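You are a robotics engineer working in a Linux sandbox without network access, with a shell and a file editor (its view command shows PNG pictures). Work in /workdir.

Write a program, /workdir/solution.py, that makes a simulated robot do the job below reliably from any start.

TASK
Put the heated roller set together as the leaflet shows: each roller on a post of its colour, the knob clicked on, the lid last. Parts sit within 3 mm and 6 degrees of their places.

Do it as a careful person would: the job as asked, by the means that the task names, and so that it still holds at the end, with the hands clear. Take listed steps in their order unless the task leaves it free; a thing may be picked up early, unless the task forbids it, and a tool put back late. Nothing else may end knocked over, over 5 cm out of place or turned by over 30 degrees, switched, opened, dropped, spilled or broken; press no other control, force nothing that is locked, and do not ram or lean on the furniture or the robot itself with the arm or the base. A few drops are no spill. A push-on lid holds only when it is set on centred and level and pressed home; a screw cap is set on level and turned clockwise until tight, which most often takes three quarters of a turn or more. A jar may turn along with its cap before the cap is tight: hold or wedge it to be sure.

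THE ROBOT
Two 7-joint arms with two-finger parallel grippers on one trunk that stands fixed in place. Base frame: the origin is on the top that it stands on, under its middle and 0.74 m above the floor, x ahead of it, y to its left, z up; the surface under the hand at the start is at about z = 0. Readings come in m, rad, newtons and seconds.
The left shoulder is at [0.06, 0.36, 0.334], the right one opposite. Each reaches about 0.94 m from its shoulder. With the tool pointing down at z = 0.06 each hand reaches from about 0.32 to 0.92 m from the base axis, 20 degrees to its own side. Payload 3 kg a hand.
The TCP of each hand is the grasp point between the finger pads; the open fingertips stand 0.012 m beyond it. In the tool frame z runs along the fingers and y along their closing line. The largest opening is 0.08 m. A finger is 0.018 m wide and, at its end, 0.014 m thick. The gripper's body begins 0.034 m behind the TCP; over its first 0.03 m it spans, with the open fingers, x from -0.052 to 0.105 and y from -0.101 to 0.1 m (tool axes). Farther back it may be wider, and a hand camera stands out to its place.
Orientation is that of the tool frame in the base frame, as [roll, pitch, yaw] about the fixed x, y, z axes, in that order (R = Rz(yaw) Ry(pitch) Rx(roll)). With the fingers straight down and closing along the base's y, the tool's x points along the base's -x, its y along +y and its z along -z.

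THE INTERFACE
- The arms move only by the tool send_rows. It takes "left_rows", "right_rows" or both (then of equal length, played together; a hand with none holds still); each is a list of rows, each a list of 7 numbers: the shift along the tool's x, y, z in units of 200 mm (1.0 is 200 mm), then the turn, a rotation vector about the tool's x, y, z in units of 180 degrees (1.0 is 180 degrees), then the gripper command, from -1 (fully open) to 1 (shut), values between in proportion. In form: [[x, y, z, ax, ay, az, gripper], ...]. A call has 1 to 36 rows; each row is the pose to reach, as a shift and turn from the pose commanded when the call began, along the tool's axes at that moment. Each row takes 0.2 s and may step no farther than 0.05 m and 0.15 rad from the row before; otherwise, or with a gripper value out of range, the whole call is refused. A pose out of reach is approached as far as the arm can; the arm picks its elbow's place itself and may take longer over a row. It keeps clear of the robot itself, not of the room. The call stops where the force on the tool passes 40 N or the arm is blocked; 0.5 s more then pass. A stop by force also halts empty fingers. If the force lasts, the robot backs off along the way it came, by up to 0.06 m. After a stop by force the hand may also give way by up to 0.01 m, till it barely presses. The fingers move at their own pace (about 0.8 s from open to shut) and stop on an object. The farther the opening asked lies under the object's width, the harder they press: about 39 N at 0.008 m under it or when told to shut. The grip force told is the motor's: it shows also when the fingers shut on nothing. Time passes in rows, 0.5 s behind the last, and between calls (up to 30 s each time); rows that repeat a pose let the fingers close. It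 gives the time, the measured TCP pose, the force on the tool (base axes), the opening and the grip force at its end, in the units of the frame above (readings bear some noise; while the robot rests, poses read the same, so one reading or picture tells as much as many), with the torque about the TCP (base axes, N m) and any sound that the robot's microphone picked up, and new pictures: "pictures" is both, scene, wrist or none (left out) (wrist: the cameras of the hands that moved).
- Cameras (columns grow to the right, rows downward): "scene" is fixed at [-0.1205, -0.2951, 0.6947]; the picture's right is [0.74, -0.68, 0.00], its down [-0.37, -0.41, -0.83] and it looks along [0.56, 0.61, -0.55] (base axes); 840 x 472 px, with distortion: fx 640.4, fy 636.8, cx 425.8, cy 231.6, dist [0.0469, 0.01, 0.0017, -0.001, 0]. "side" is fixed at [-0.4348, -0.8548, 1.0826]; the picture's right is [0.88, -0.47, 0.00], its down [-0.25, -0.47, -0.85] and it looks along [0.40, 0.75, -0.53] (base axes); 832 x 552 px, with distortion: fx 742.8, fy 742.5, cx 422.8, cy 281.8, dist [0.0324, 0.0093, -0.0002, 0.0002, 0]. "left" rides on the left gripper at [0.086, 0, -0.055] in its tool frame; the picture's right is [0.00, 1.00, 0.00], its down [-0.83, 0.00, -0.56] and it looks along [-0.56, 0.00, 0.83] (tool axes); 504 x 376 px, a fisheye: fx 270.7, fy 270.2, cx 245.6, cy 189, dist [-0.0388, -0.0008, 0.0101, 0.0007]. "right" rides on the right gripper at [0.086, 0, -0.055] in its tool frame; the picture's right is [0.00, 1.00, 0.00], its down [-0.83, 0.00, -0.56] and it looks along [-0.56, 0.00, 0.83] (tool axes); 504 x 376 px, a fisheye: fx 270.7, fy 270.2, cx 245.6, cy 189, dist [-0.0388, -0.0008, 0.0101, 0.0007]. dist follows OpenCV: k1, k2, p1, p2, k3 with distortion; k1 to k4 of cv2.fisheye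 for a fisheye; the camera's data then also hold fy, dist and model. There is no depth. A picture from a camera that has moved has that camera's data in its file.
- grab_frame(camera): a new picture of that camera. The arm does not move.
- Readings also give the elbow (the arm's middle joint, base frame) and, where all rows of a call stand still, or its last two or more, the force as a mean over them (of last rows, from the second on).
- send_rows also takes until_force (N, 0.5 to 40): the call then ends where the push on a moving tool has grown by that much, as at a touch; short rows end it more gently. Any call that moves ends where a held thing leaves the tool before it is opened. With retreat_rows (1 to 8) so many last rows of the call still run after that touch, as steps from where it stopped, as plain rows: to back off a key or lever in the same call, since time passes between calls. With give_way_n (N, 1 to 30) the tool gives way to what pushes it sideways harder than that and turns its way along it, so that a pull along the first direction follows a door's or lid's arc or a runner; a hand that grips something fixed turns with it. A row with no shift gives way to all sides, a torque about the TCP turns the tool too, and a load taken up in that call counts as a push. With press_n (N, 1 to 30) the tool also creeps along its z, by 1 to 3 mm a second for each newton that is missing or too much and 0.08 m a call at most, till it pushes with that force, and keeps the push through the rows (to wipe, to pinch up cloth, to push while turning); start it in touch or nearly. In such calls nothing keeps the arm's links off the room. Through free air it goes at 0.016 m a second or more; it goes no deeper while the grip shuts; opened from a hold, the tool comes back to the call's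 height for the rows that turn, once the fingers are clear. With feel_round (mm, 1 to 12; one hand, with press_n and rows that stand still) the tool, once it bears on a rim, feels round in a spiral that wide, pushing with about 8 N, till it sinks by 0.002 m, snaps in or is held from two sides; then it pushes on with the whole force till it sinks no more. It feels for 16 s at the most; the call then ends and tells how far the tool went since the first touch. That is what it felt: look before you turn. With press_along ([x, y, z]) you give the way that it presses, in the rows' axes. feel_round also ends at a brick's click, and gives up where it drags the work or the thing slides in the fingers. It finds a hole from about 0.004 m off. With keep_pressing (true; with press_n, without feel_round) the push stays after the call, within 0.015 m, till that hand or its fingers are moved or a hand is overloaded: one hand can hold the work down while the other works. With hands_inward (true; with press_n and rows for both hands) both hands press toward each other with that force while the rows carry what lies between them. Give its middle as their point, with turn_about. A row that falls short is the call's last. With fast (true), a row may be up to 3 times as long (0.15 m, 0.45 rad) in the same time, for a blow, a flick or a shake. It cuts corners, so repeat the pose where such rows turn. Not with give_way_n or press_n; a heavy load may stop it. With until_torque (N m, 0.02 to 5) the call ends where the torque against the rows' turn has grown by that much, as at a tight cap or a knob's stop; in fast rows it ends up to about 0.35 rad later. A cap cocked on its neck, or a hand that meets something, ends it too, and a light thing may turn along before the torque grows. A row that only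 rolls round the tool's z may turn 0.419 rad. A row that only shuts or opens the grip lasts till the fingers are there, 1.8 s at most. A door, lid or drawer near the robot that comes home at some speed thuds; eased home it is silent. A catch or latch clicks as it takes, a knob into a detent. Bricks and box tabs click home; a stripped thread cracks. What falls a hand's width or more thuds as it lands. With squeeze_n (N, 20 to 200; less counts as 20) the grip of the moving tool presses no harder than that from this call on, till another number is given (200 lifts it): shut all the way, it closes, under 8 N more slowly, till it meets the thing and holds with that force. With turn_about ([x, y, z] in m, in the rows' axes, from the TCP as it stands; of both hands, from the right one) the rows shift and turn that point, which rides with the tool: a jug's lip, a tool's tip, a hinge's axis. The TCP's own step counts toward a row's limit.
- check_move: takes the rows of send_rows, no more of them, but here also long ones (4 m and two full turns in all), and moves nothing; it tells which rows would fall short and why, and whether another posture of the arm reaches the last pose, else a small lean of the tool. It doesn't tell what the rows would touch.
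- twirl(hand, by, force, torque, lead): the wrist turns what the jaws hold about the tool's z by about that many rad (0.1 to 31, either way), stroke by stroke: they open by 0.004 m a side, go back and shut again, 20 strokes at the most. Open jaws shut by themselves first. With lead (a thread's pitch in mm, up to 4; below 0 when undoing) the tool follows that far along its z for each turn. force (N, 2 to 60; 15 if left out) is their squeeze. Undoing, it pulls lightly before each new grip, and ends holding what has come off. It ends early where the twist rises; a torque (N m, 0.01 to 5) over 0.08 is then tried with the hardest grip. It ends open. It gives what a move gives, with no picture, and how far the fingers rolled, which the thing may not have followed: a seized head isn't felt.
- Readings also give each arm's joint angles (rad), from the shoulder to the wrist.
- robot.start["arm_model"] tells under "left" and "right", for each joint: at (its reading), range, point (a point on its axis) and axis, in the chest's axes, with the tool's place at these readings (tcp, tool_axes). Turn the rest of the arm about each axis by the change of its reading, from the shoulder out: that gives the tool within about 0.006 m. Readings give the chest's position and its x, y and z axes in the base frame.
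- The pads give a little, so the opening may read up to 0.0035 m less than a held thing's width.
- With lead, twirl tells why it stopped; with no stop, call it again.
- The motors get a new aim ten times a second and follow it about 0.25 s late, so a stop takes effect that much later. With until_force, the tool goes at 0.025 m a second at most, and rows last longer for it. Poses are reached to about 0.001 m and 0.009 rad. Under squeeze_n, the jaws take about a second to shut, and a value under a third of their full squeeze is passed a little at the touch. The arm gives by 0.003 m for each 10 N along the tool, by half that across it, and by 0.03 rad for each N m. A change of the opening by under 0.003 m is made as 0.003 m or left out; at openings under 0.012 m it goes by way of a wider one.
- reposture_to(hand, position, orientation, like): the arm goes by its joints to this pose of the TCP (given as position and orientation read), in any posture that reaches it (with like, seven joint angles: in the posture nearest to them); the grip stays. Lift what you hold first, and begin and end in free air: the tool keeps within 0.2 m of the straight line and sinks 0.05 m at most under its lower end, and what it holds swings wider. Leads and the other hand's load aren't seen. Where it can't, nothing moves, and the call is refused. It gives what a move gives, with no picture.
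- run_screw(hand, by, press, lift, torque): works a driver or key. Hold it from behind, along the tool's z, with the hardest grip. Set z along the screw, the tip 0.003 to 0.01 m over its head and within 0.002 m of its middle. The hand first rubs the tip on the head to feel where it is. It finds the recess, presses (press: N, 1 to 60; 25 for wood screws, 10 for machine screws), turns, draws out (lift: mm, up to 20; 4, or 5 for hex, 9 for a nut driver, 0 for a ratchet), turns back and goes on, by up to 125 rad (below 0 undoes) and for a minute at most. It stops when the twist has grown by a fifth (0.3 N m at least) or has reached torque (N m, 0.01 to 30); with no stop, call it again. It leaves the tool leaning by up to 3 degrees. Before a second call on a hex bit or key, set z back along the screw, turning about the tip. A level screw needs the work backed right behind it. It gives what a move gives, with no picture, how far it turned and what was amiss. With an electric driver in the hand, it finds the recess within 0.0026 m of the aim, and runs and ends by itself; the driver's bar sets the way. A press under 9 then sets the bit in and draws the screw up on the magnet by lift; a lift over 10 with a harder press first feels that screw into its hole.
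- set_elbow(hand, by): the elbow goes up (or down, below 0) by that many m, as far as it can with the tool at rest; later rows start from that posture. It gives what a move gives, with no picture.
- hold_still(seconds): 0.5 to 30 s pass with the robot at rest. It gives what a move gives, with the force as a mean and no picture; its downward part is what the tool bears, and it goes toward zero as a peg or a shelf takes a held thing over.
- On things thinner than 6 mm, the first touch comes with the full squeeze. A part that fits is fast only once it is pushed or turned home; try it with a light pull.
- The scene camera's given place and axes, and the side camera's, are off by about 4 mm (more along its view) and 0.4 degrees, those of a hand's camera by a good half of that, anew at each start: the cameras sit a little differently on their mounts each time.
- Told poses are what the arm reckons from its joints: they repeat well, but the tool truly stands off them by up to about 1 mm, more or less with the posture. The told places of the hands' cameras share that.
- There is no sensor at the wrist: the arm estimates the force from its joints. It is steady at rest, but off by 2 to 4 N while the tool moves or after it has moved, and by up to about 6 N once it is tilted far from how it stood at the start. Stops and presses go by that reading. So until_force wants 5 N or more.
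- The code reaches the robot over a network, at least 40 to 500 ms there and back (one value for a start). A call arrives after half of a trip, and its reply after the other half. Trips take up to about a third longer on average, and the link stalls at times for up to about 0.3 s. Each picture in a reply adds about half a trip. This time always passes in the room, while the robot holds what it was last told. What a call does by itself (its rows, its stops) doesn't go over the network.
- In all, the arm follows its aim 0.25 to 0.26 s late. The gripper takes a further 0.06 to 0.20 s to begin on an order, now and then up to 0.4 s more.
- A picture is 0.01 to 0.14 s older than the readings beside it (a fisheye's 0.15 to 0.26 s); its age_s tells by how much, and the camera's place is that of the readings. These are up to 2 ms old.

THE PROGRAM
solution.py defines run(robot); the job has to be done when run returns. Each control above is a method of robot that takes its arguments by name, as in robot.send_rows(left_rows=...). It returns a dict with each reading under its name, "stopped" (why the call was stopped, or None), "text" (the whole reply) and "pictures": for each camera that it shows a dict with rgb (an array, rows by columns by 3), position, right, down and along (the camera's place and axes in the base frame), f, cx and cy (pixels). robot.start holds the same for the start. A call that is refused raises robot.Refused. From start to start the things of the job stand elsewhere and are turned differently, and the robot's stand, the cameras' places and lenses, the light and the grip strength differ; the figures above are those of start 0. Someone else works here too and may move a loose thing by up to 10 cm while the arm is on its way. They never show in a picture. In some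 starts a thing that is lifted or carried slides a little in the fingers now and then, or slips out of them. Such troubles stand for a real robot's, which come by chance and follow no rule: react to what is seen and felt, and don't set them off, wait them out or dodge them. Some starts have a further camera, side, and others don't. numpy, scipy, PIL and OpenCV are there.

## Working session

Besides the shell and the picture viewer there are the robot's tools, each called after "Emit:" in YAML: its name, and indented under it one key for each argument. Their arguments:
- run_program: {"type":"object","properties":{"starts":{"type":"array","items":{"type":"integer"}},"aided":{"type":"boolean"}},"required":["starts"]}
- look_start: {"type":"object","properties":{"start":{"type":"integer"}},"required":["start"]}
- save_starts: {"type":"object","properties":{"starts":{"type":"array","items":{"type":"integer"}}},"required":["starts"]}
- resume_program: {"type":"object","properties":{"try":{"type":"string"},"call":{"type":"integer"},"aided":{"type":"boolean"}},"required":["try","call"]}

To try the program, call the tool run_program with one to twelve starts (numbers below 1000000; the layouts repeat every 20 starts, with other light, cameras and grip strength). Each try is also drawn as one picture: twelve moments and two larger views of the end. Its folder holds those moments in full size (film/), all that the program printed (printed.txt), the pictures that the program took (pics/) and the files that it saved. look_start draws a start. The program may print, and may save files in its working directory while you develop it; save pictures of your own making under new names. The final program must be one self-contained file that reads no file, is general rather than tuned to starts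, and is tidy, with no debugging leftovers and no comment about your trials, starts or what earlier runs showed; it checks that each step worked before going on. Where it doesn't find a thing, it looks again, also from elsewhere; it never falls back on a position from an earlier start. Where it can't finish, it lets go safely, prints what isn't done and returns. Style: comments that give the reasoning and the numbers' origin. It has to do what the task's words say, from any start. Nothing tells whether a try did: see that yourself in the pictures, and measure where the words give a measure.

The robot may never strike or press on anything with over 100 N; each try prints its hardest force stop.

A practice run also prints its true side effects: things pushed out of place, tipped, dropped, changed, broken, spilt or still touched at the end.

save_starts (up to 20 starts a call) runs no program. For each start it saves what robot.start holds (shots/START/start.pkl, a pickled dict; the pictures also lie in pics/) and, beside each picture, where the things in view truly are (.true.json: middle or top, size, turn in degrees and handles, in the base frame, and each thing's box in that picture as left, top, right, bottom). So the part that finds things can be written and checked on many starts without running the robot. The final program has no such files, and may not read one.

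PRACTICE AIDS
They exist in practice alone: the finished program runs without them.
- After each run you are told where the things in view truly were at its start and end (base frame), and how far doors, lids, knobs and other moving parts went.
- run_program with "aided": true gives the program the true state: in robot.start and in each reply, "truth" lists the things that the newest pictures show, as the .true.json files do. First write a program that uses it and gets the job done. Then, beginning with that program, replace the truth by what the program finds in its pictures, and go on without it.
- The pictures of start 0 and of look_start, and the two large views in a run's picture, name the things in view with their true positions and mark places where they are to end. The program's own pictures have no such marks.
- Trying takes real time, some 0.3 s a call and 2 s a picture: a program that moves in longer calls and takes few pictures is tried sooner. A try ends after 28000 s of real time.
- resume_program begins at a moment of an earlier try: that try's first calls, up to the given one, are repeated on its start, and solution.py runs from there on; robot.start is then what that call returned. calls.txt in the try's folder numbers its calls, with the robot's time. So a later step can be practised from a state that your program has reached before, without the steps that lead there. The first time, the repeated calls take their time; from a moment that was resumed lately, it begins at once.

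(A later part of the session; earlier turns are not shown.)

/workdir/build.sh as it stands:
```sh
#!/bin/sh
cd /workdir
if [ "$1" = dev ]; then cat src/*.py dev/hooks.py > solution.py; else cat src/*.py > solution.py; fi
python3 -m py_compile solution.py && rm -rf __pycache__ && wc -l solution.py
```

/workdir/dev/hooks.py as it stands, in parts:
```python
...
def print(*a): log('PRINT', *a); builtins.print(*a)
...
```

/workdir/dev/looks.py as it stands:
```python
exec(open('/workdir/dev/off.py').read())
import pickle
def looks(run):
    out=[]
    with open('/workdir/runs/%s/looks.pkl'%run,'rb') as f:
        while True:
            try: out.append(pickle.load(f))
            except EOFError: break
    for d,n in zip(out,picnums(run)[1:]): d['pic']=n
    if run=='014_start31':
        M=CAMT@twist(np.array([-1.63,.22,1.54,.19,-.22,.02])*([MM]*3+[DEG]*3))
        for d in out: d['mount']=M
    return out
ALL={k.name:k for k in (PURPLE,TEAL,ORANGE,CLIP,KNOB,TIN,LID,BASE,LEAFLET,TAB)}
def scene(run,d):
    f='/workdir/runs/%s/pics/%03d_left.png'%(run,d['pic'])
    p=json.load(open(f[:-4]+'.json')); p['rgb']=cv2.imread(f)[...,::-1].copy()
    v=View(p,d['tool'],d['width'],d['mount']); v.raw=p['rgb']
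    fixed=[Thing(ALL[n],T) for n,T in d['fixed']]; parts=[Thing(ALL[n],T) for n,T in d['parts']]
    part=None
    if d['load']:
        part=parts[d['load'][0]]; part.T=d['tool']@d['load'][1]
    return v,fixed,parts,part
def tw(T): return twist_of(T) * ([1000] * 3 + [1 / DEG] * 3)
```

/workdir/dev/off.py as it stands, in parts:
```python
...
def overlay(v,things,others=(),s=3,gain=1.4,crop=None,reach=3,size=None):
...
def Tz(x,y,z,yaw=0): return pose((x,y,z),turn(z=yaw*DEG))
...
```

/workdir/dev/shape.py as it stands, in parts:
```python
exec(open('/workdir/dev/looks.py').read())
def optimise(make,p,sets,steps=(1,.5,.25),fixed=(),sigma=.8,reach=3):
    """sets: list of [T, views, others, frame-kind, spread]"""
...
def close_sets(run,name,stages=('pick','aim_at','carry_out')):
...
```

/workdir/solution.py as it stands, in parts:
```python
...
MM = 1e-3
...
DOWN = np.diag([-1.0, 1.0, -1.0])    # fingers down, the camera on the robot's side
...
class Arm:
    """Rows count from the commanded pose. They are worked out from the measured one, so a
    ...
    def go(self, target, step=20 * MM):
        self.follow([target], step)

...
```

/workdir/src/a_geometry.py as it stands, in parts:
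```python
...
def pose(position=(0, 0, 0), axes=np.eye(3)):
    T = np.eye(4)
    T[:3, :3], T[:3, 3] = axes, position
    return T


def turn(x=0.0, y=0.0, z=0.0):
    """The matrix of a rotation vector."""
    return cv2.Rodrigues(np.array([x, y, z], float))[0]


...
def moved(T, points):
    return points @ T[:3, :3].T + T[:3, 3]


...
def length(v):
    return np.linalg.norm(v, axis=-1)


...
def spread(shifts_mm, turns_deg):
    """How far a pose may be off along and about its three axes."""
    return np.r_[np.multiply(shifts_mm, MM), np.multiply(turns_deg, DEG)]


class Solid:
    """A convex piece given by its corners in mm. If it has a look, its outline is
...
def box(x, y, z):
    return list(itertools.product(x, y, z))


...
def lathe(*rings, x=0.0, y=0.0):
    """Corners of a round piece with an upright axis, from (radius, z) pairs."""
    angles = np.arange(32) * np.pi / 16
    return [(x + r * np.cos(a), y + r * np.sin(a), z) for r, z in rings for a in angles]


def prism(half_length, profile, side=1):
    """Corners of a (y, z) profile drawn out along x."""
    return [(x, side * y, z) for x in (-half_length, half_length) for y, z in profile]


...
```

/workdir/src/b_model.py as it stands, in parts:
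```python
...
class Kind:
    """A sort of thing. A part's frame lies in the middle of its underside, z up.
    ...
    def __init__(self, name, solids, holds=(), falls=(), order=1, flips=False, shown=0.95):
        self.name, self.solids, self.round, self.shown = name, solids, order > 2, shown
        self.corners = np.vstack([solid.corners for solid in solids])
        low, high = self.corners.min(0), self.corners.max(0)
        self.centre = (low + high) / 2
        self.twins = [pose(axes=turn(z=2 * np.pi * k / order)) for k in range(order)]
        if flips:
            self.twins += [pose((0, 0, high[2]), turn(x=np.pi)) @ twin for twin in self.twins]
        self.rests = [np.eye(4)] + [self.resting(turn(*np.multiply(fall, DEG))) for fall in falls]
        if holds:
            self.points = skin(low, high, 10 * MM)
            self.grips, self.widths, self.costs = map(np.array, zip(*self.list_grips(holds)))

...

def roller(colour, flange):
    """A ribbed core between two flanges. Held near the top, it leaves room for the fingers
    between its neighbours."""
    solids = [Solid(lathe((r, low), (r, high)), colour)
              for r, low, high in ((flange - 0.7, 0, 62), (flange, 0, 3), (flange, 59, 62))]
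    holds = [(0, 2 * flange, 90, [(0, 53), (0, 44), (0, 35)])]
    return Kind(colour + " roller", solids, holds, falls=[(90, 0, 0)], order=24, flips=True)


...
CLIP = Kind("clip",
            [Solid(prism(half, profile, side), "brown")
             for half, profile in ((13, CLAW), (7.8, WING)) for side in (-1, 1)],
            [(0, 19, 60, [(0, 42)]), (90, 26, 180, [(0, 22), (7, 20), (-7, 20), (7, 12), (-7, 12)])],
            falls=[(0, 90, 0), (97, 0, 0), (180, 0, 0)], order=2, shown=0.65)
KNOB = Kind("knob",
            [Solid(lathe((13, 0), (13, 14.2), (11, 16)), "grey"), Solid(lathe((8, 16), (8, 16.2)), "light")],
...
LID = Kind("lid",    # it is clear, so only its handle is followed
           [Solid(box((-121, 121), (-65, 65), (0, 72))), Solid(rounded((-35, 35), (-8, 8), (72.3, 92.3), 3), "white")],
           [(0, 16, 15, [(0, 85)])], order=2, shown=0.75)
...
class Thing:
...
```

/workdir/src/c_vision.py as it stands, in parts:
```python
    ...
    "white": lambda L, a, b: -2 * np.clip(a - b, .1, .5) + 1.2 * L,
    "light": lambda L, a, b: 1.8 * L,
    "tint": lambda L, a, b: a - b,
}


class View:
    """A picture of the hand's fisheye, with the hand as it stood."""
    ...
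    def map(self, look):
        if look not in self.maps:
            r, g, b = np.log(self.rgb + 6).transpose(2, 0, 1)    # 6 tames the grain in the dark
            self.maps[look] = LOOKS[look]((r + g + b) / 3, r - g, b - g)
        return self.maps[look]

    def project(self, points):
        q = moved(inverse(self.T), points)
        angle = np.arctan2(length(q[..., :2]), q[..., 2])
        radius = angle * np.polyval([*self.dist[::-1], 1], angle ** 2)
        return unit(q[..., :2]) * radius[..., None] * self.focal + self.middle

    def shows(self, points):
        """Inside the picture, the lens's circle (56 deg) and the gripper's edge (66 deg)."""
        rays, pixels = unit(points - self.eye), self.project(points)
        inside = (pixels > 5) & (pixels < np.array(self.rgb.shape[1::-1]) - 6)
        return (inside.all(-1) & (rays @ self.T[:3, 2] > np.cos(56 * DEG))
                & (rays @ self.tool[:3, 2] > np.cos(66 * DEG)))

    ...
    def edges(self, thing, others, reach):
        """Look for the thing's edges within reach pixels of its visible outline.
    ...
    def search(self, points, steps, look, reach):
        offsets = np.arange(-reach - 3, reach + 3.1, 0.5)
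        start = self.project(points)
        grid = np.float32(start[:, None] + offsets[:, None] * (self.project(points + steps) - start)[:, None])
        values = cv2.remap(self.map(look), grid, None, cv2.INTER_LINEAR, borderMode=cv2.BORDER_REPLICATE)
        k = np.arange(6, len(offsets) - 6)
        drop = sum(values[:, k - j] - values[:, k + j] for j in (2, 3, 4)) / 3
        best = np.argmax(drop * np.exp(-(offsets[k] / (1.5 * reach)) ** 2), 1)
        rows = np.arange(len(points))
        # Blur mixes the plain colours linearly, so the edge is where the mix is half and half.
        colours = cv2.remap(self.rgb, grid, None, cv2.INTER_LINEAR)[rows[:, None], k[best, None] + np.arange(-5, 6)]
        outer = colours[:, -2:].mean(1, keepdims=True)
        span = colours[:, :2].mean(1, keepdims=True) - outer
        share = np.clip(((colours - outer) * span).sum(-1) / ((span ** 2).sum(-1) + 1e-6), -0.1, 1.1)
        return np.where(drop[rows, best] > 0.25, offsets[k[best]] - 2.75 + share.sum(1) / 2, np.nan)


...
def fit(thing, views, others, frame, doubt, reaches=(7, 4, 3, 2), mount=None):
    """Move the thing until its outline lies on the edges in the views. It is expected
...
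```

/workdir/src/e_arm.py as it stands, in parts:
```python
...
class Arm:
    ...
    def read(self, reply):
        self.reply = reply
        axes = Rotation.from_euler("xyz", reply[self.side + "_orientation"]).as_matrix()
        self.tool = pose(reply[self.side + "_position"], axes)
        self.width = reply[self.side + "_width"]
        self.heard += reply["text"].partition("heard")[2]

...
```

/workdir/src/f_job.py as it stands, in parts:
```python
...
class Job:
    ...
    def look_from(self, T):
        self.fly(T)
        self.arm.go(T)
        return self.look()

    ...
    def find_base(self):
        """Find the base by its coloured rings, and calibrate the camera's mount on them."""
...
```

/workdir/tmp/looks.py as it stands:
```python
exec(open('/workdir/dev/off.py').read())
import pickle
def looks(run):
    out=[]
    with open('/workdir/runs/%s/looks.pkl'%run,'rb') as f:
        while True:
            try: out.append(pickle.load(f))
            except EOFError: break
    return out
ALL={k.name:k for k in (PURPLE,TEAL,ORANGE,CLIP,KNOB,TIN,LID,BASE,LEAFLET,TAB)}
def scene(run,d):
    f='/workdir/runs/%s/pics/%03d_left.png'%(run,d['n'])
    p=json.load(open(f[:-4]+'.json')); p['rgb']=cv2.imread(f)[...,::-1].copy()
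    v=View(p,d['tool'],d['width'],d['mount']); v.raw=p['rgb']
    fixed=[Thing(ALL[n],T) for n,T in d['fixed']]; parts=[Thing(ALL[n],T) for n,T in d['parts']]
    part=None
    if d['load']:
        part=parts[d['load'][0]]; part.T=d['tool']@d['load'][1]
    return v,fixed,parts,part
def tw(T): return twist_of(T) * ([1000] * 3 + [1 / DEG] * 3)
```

View /workdir/tmp/o.png

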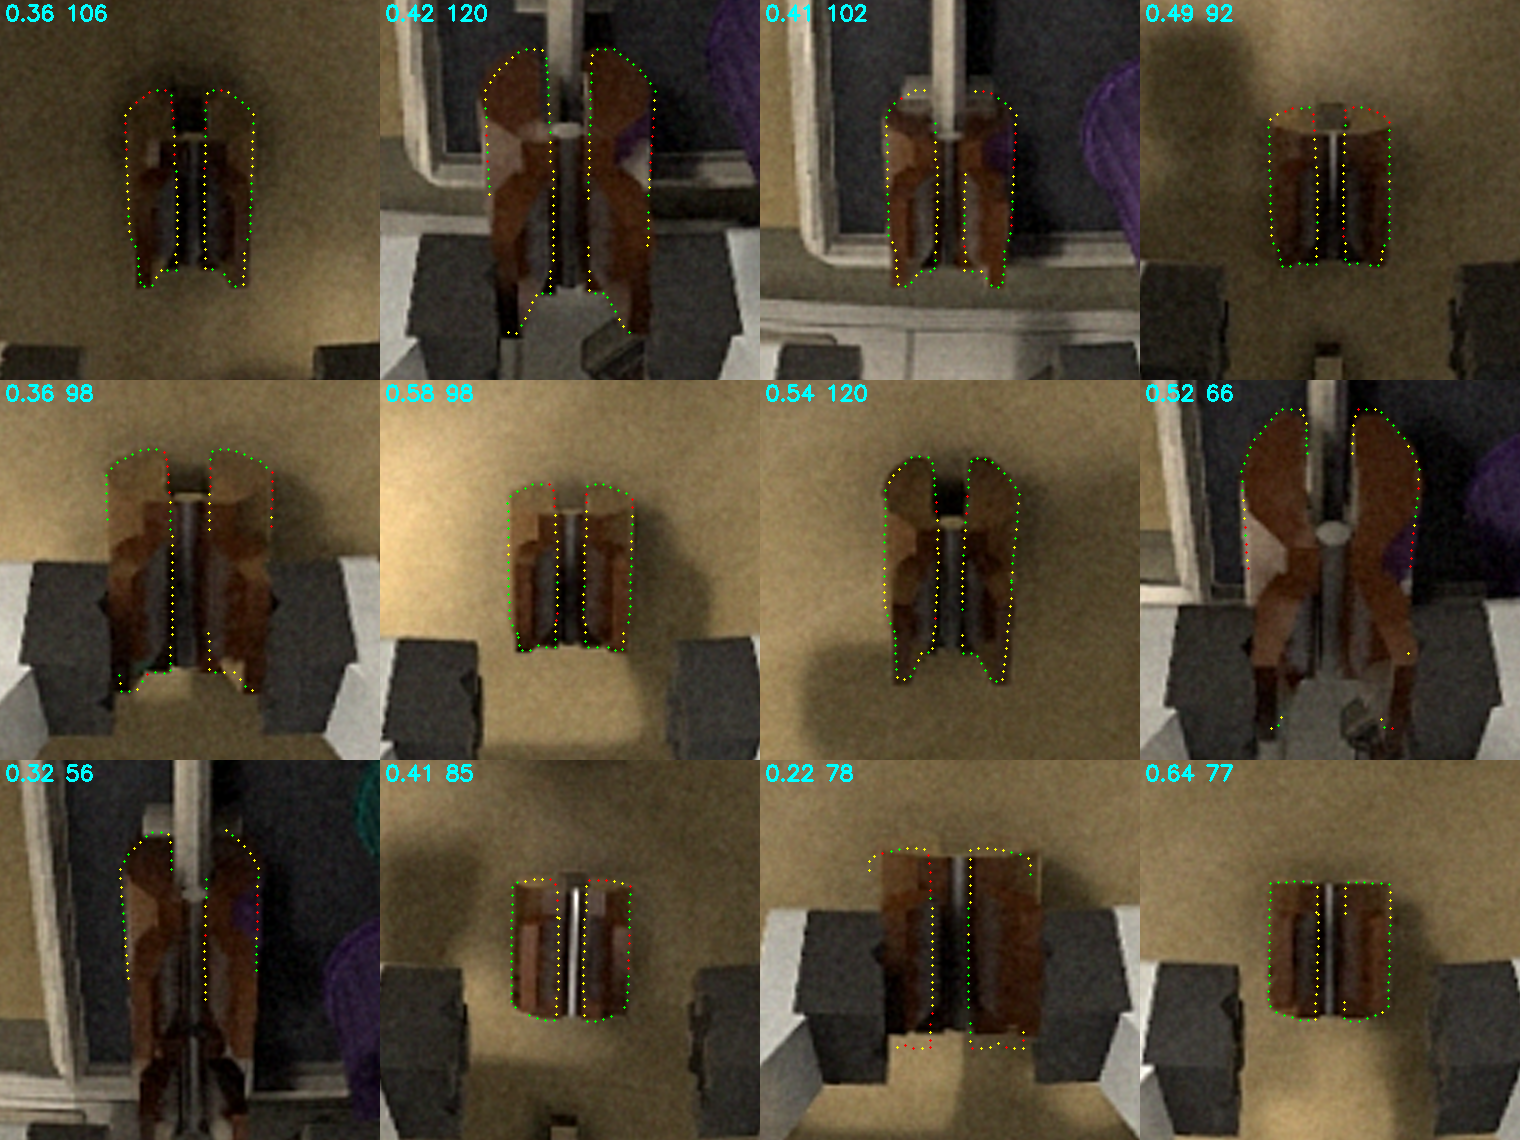

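```bash
cd /workdir; cat > tmp/t10.py <<'E'
exec(open('/workdir/dev/shape.py').read())
S=close_sets('014_start31','clip')
ims=[]
for i in (1,7,13,19,6,12):
    s=S[i]; v=s[1][0]; t=Thing(CLIP,s[0])
    im=overlay(v,[],[],s=5,crop=t.centre,size=250,gain=2); ims.append(np.clip(255*(im/255.)**.8,0,255).astype(np.uint8))
cv2.imwrite('tmp/o.png',np.vstack([np.hstack(ims[i:i+3]) for i in (0,3)]))
E
python3 tmp/t10.py
```

```text
(no output)
```

View /workdir/tmp/o.png

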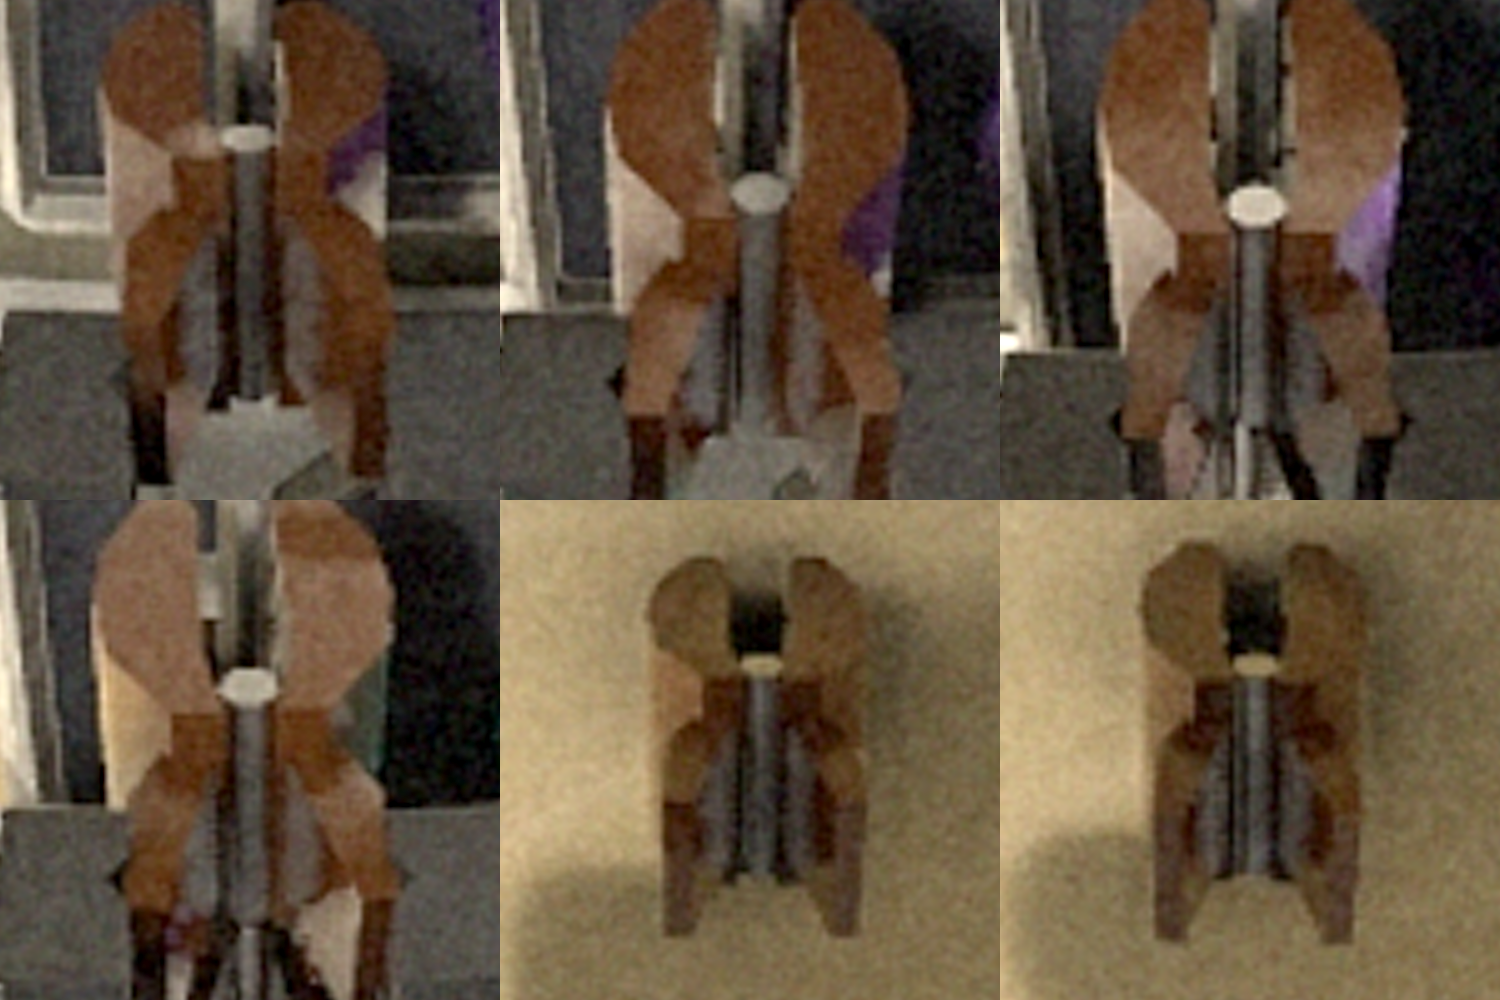

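```bash
cd /workdir; cat > tmp/t11.py <<'E'
exec(open('/workdir/dev/shape.py').read())
mode=sys.argv[1]
if mode=='any':
    def search(self, points, steps, look, reach):
        if look!='brown': return old(self,points,steps,look,reach)
        offsets = np.arange(-reach - 3, reach + 3.1, 0.5)
        start = self.project(points)
        grid = np.float32(start[:, None] + offsets[:, None] * (self.project(points + steps) - start)[:, None])
        rgb = cv2.remap(self.rgb, grid, None, cv2.INTER_LINEAR, borderMode=cv2.BORDER_REPLICATE)
        values=np.log(rgb+6); values=values@np.array([[.5,.5,.5],[1.5,-1.5,0],[0,-1.2,1.2]]).T
        k = np.arange(6, len(offsets) - 6)
        drop = length(sum(values[:, k - j] - values[:, k + j] for j in (2, 3, 4)) / 3)
        best = np.argmax(np.minimum(drop,.6+.2*drop) * np.exp(-(offsets[k] / (1.5 * reach)) ** 2), 1)
        rows = np.arange(len(points))
        colours = rgb[rows[:, None], k[best, None] + np.arange(-5, 6)]
        outer = colours[:, -2:].mean(1, keepdims=True)
        span = colours[:, :2].mean(1, keepdims=True) - outer
        share = np.clip(((colours - outer) * span).sum(-1) / ((span ** 2).sum(-1) + 1e-6), -0.1, 1.1)
        return np.where(drop[rows, best] > 0.25, offsets[k[best]] - 2.75 + share.sum(1) / 2, np.nan)
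    old=View.search; View.search=search
def make(p):
    g=lambda *k:[p[x] for x in k]
    claw=[(p['a0'],0),(p['a1'],0),g('a2','z2'),g('a3','z3'),g('a4','z4'),g('a5','z5'),(p['b5'],p['z5']),(p['b3'],4)]
    wing=[(2.5,30),(p['w0'],30),g('w1','y1'),g('w1','y2'),g('w3','y2')]
    return Kind('clip',[Solid(prism(h,pr,s),'brown') for h,pr in ((p['hc'],claw),(p['hw'],wing)) for s in (-1,1)]+[Solid(box((-p['hp'],p['hp']),(-4,4),(p['p0'],p['p1'])),'brown')],order=2)
S=close_sets('014_start31','clip')
for s in S:
    if s[3] is not None: s[4]=spread((1.5,.7,.7),(.4,.4,1))
p=optimise(make,dict(a0=4.3,a1=7.7,a2=11.3,z2=9,a3=12.5,z3=16,a4=10.4,z4=24,a5=5.5,z5=31,b5=3.6,b3=3.6,w0=6,w1=9.5,y1=38.5,y2=46,w3=7,hc=13,hw=7.8,hp=13,p0=28,p1=31),S,(1,.4))
K=make(p); ims=[]
for s in S:
    t=Thing(K,s[0]); r=fit(t,s[1],s[2],pose(t.centre) if s[3] is None else s[3],s[4])
    im=overlay(s[1][0],[t],s[2],s=3,crop=t.centre,size=190,gain=1.6); cv2.putText(im,'%.2f %d'%r,(5,20),0,.7,(255,255,0),2); ims.append(im); print('%.2f'%r[0],end=' ')
cv2.imwrite('tmp/o_%s.png'%mode,np.vstack([np.hstack(ims[i:i+4]) for i in (0,4,8)]))
E
(python3 tmp/t11.py brown > tmp/a.txt 2>&1 &  python3 tmp/t11.py any > tmp/b.txt 2>&1; wait); cat tmp/[ab].txt
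```

```text
start 0.512
1 0.584 {'a0': 5.3, 'a1': 7.7, 'a2': 12.3, 'z2': 9, 'a3': 11.5, 'z3': 17, 'a4': 10.4, 'z4': 24, 'a5': 5.5, 'z5': 32, 'b5': 2.6, 'b3': 3.6, 'w0': 5, 'w1': 9.5, 'y1': 37.5, 'y2': 47, 'w3': 7, 'hc': 13, 'hw': 7.8, 'hp': 13, 'p0': 30, 'p1': 31}
0.4 0.59 {'a0': 5.3, 'a1': 7.7, 'a2': 12.3, 'z2': 9, 'a3': 11.5, 'z3': 17, 'a4': 10.8, 'z4': 24, 'a5': 5.5, 'z5': 32, 'b5': 2.6, 'b3': 3.6, 'w0': 5, 'w1': 9.5, 'y1': 37.5, 'y2': 47, 'w3': 7, 'hc': 13, 'hw': 7.8, 'hp': 13, 'p0': 30, 'p1': 31}
0.71 0.69 0.63 0.74 0.63 0.81 0.91 0.61 0.60 0.57 0.58 0.86 0.89 0.52 0.55 0.88 0.85 0.87 0.90 0.50 0.66 start 0.638
1 0.692 {'a0': 4.3, 'a1': 7.7, 'a2': 12.3, 'z2': 9, 'a3': 12.5, 'z3': 17, 'a4': 11.4, 'z4': 24, 'a5': 5.5, 'z5': 32, 'b5': 3.6, 'b3': 3.6, 'w0': 4, 'w1': 9.5, 'y1': 37.5, 'y2': 47, 'w3': 7, 'hc': 13, 'hw': 7.8, 'hp': 13, 'p0': 27, 'p1': 31}
0.4 0.707 {'a0': 4.7, 'a1': 7.7, 'a2': 12.3, 'z2': 8.6, 'a3': 12.5, 'z3': 16.6, 'a4': 11.8, 'z4': 24, 'a5': 5.5, 'z5': 32, 'b5': 4.0, 'b3': 3.6, 'w0': 4, 'w1': 9.5, 'y1': 37.5, 'y2': 47, 'w3': 7, 'hc': 13, 'hw': 7.8, 'hp': 13, 'p0': 26.6, 'p1': 31}
0.75 0.77 0.84 0.73 0.91 0.89 0.91 0.86 0.85 0.80 0.55 0.87 0.94 0.91 0.83 0.78 0.97 0.95 0.88 0.92 0.83 
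```

View /workdir/tmp/o_any.png

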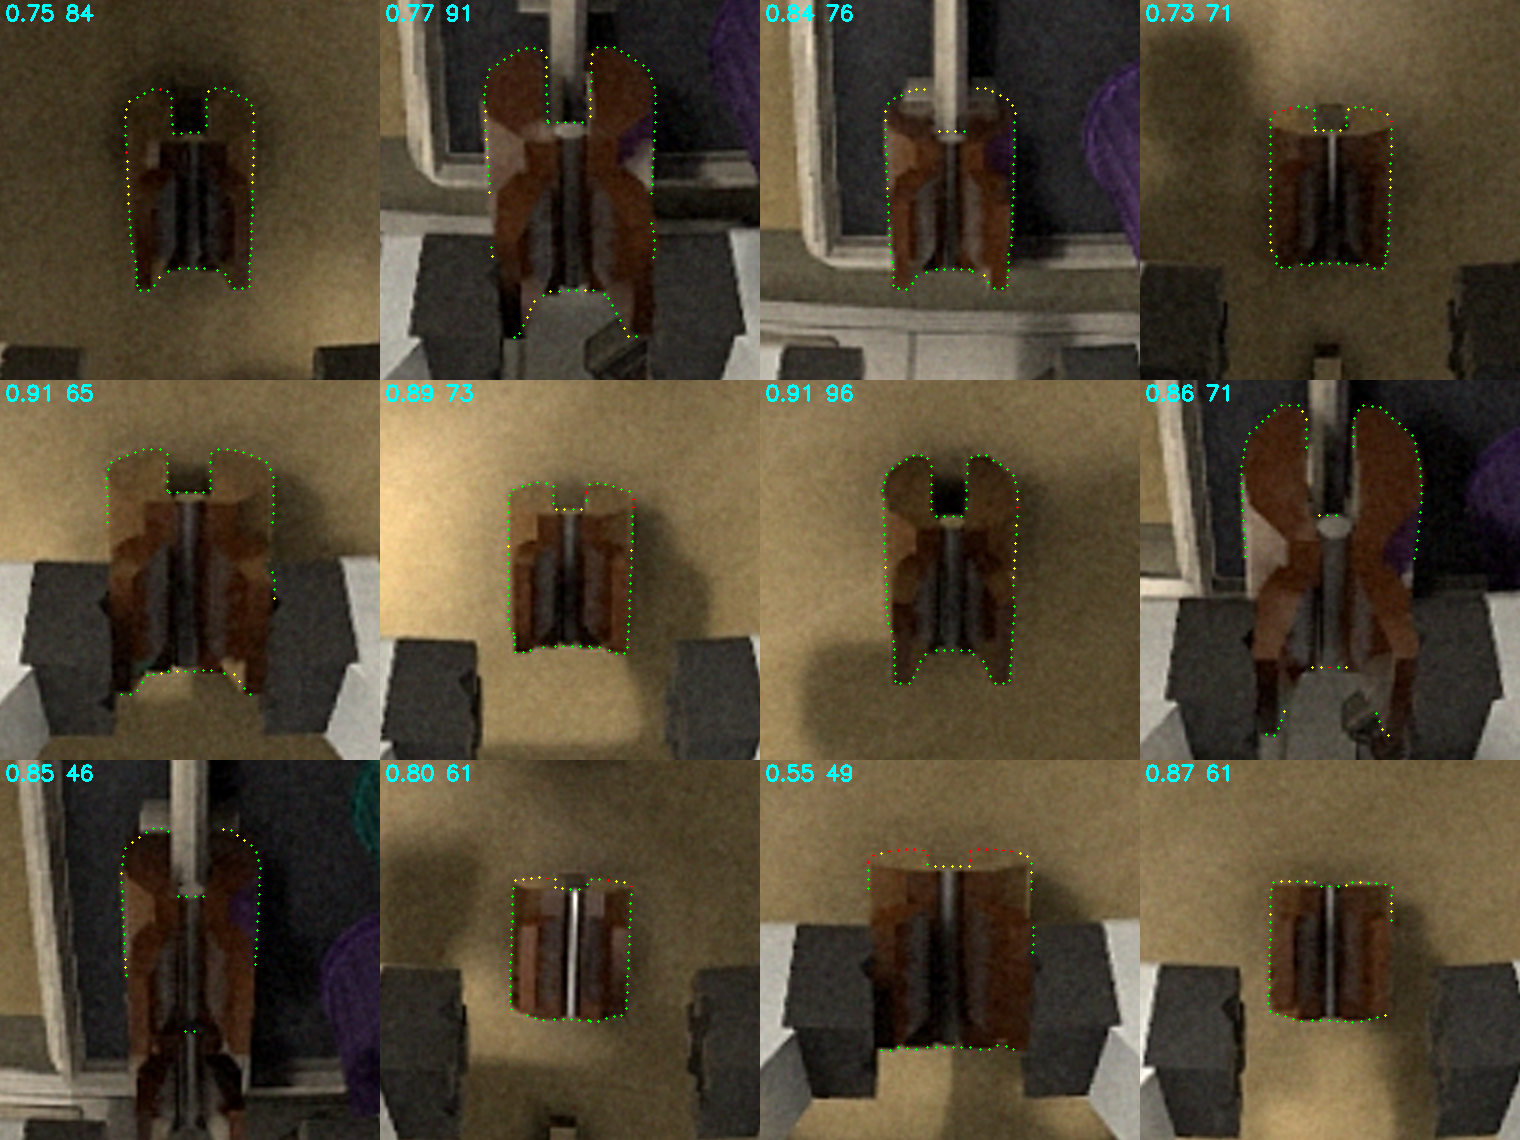

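```bash
cd /workdir; python3 - <<'E'
s=open('src/b_model.py').read()
old=s[s.index('def roller(colour, flange):'):s.index('KNOB = Kind')]
new='''def roller(colour, flange, bore):
    """A ribbed core between two flanges; its ends show the dark bore. Held near the top,
    it leaves room for the fingers between its neighbours."""
    rings = [(flange - 0.7, 0, 62.2, colour), (flange, 0, 3.3, colour), (flange, 58.9, 62.2, colour),
             (bore, -0.2, 0, "dark"), (bore, 62.2, 62.4, "dark")]
    solids = [Solid(lathe((r, low), (r, high)), look) for r, low, high, look in rings]
    holds = [(0, 2 * flange, 90, [(0, 53), (0, 44), (0, 35)])]
    return Kind(colour + " roller", solids, holds, falls=[(90, 0, 0)], order=24, flips=True)


CLAW = [(4.7, 0), (7.7, 0), (12.3, 8.6), (12.5, 16.6), (11.6, 24), (5.5, 32), (3.8, 32), (3.6, 4)]
HINGE = [(0, 27), (4, 27), (4, 31), (0, 31)]
WING = [(2.5, 30), (4, 30), (9.5, 37.5), (9.5, 47), (7, 47)]

PURPLE, TEAL, ORANGE = roller("purple", 17.7, 9.8), roller("teal", 14.7, 8.3), roller("orange", 12, 6.8)
CLIP = Kind("clip",
            [Solid(prism(half, profile, side), "brown")
             for half, profile in ((13, CLAW), (13, HINGE), (7.8, WING)) for side in (-1, 1)],
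            [(0, 19, 60, [(0, 42)]), (90, 26, 180, [(0, 22), (7, 20), (-7, 20), (7, 12), (-7, 12)])],
            falls=[(0, 90, 0), (97, 0, 0), (180, 0, 0)], order=2, shown=0.85)
'''
s=s.replace(old,new).replace("pose((0, 0, high[2]), turn(x=np.pi))","pose((0, 0, low[2] + high[2]), turn(x=np.pi))")
open('src/b_model.py','w').write(s)
s=open('src/c_vision.py').read()
s=s.replace('''    "light": lambda L, a, b: 1.8 * L,
''','''    "light": lambda L, a, b: 1.8 * L,
    "dark": lambda L, a, b: -1.8 * L,
''').replace('''    "tint": lambda L, a, b: a - b,
}
''','''    "tint": lambda L, a, b: a - b,
    "any": lambda L, a, b: np.dstack([1.5 * L, 1.5 * a, 1.2 * b]),
}
GLOSSY = ("brown",)    # these mirror what is round them, so any change of colour may be their edge
''')
old=s[s.index('        values = cv2.remap(self.map(look), grid'):s.index('        rows = np.arange(len(points))')]
new='''        values = cv2.remap(self.map("any" if look in GLOSSY else look), grid, None, cv2.INTER_LINEAR,
                           borderMode=cv2.BORDER_REPLICATE)
        k = np.arange(6, len(offsets) - 6)
        drop = sum(values[:, k - j] - values[:, k + j] for j in (2, 3, 4)) / 3
        if look in GLOSSY:
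            drop = np.minimum(length(drop), 0.6 + 0.2 * length(drop))
        best = np.argmax(drop * np.exp(-(offsets[k] / (1.5 * reach)) ** 2), 1)
'''
s=s.replace(old,new)
open('src/c_vision.py','w').write(s)
E
cat > tmp/t12.py <<'E'
exec(open('/workdir/dev/looks.py').read())
run='014_start31'
L=looks(run); ims=[]
lid=Thing(LID,Tz(.385,.727,.0134))
V=[scene(run,d)[0] for d in L[:16]]
r=fit(lid,V,[],pose(lid.centre),GUESSED); print(r,tw(lid.T))
c=moved(lid.T,np.array([0,0,.08]))
for i,v in enumerate(V+[scene(run,d)[0] for d in L[-3:-2]]):
    if v.shows(c[None])[0]:
        P,G,o=v.edges(lid,[],2); print(i,len(o),np.mean(np.abs(o)<1.3))
        ims.append(overlay(v,[lid],[],s=3,crop=c,size=250,gain=1.2))
ims=(ims+[ims[0]*0]*6)[:6]
cv2.imwrite('tmp/o.png',np.vstack([np.hstack(ims[i:i+3]) for i in (0,3)]))
E
python3 tmp/t12.py
```

```text
(np.float64(0.6148648648648649), 296) [385.16 727.16  12.31   0.03   0.04   0.15]
1 30 0.4666666666666667
5 47 0.425531914893617
7 63 0.8095238095238095
8 54 0.46296296296296297
15 69 0.9420289855072463
16 111 0.5855855855855856
```

View /workdir/tmp/o.png

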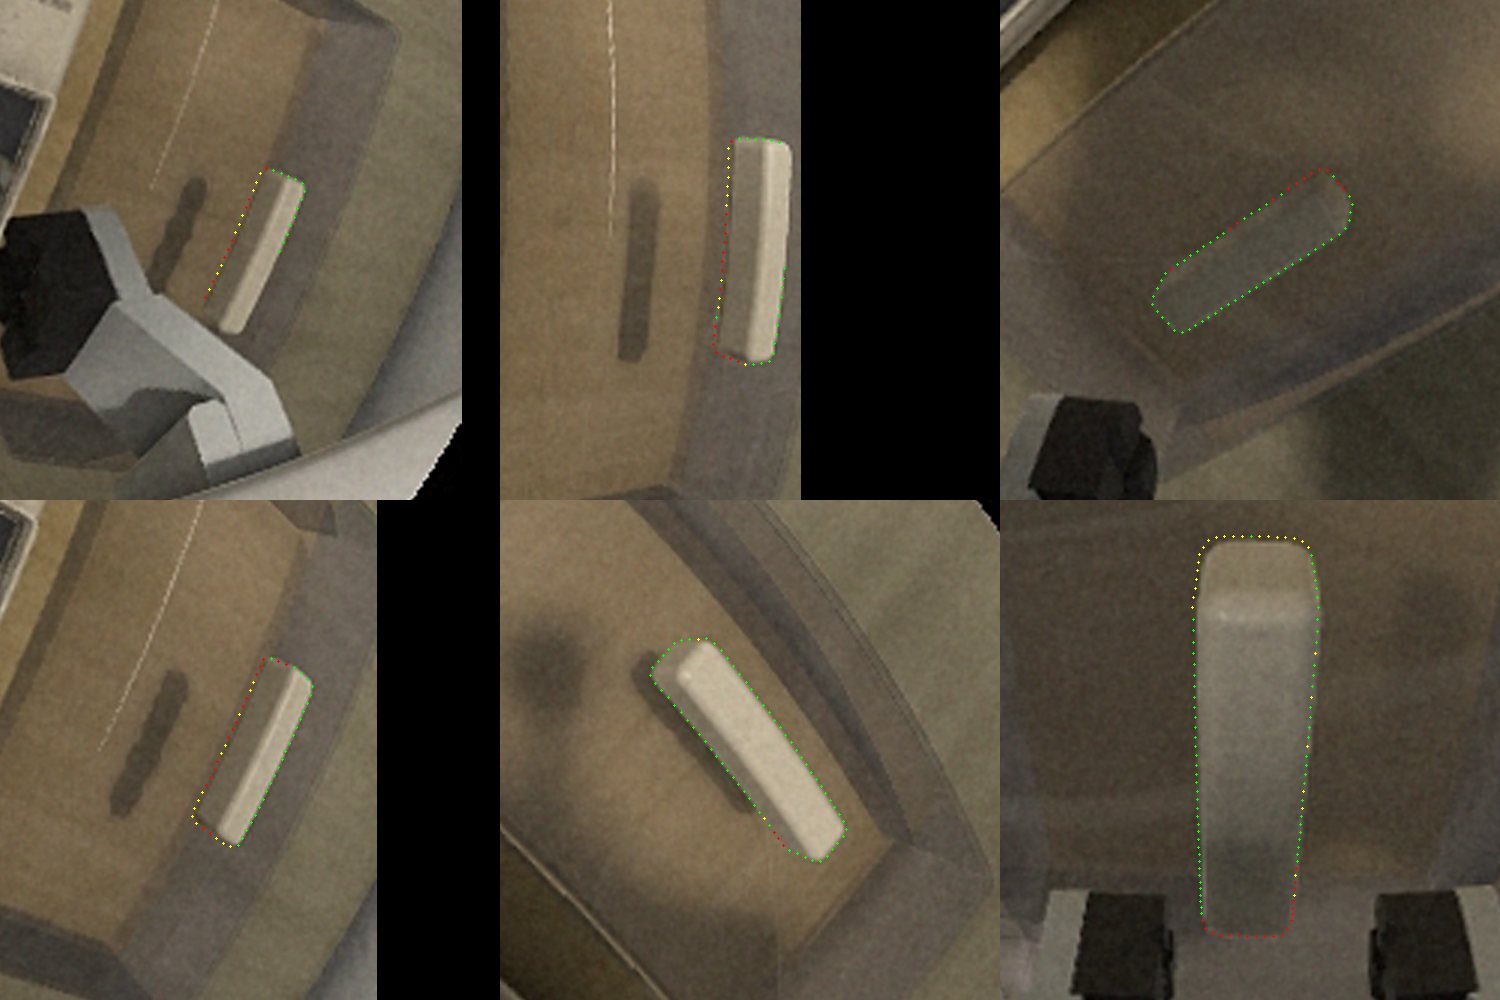

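```bash
cd /workdir; ./build.sh dev; cat >> solution.py <<'E'
def work(self):
    other = Arm(self.robot, "right")
    other.go(pose((0.42, -0.40, max(other.tool[2, 3], 0.33)), DOWN), 40 * MM)
    views = self.find_base()
    for sweep in SWEEPS[1:]:
        for T in sweep: self.look_from(T)
Job.work = work
E
```

```text
1203 solution.py
```

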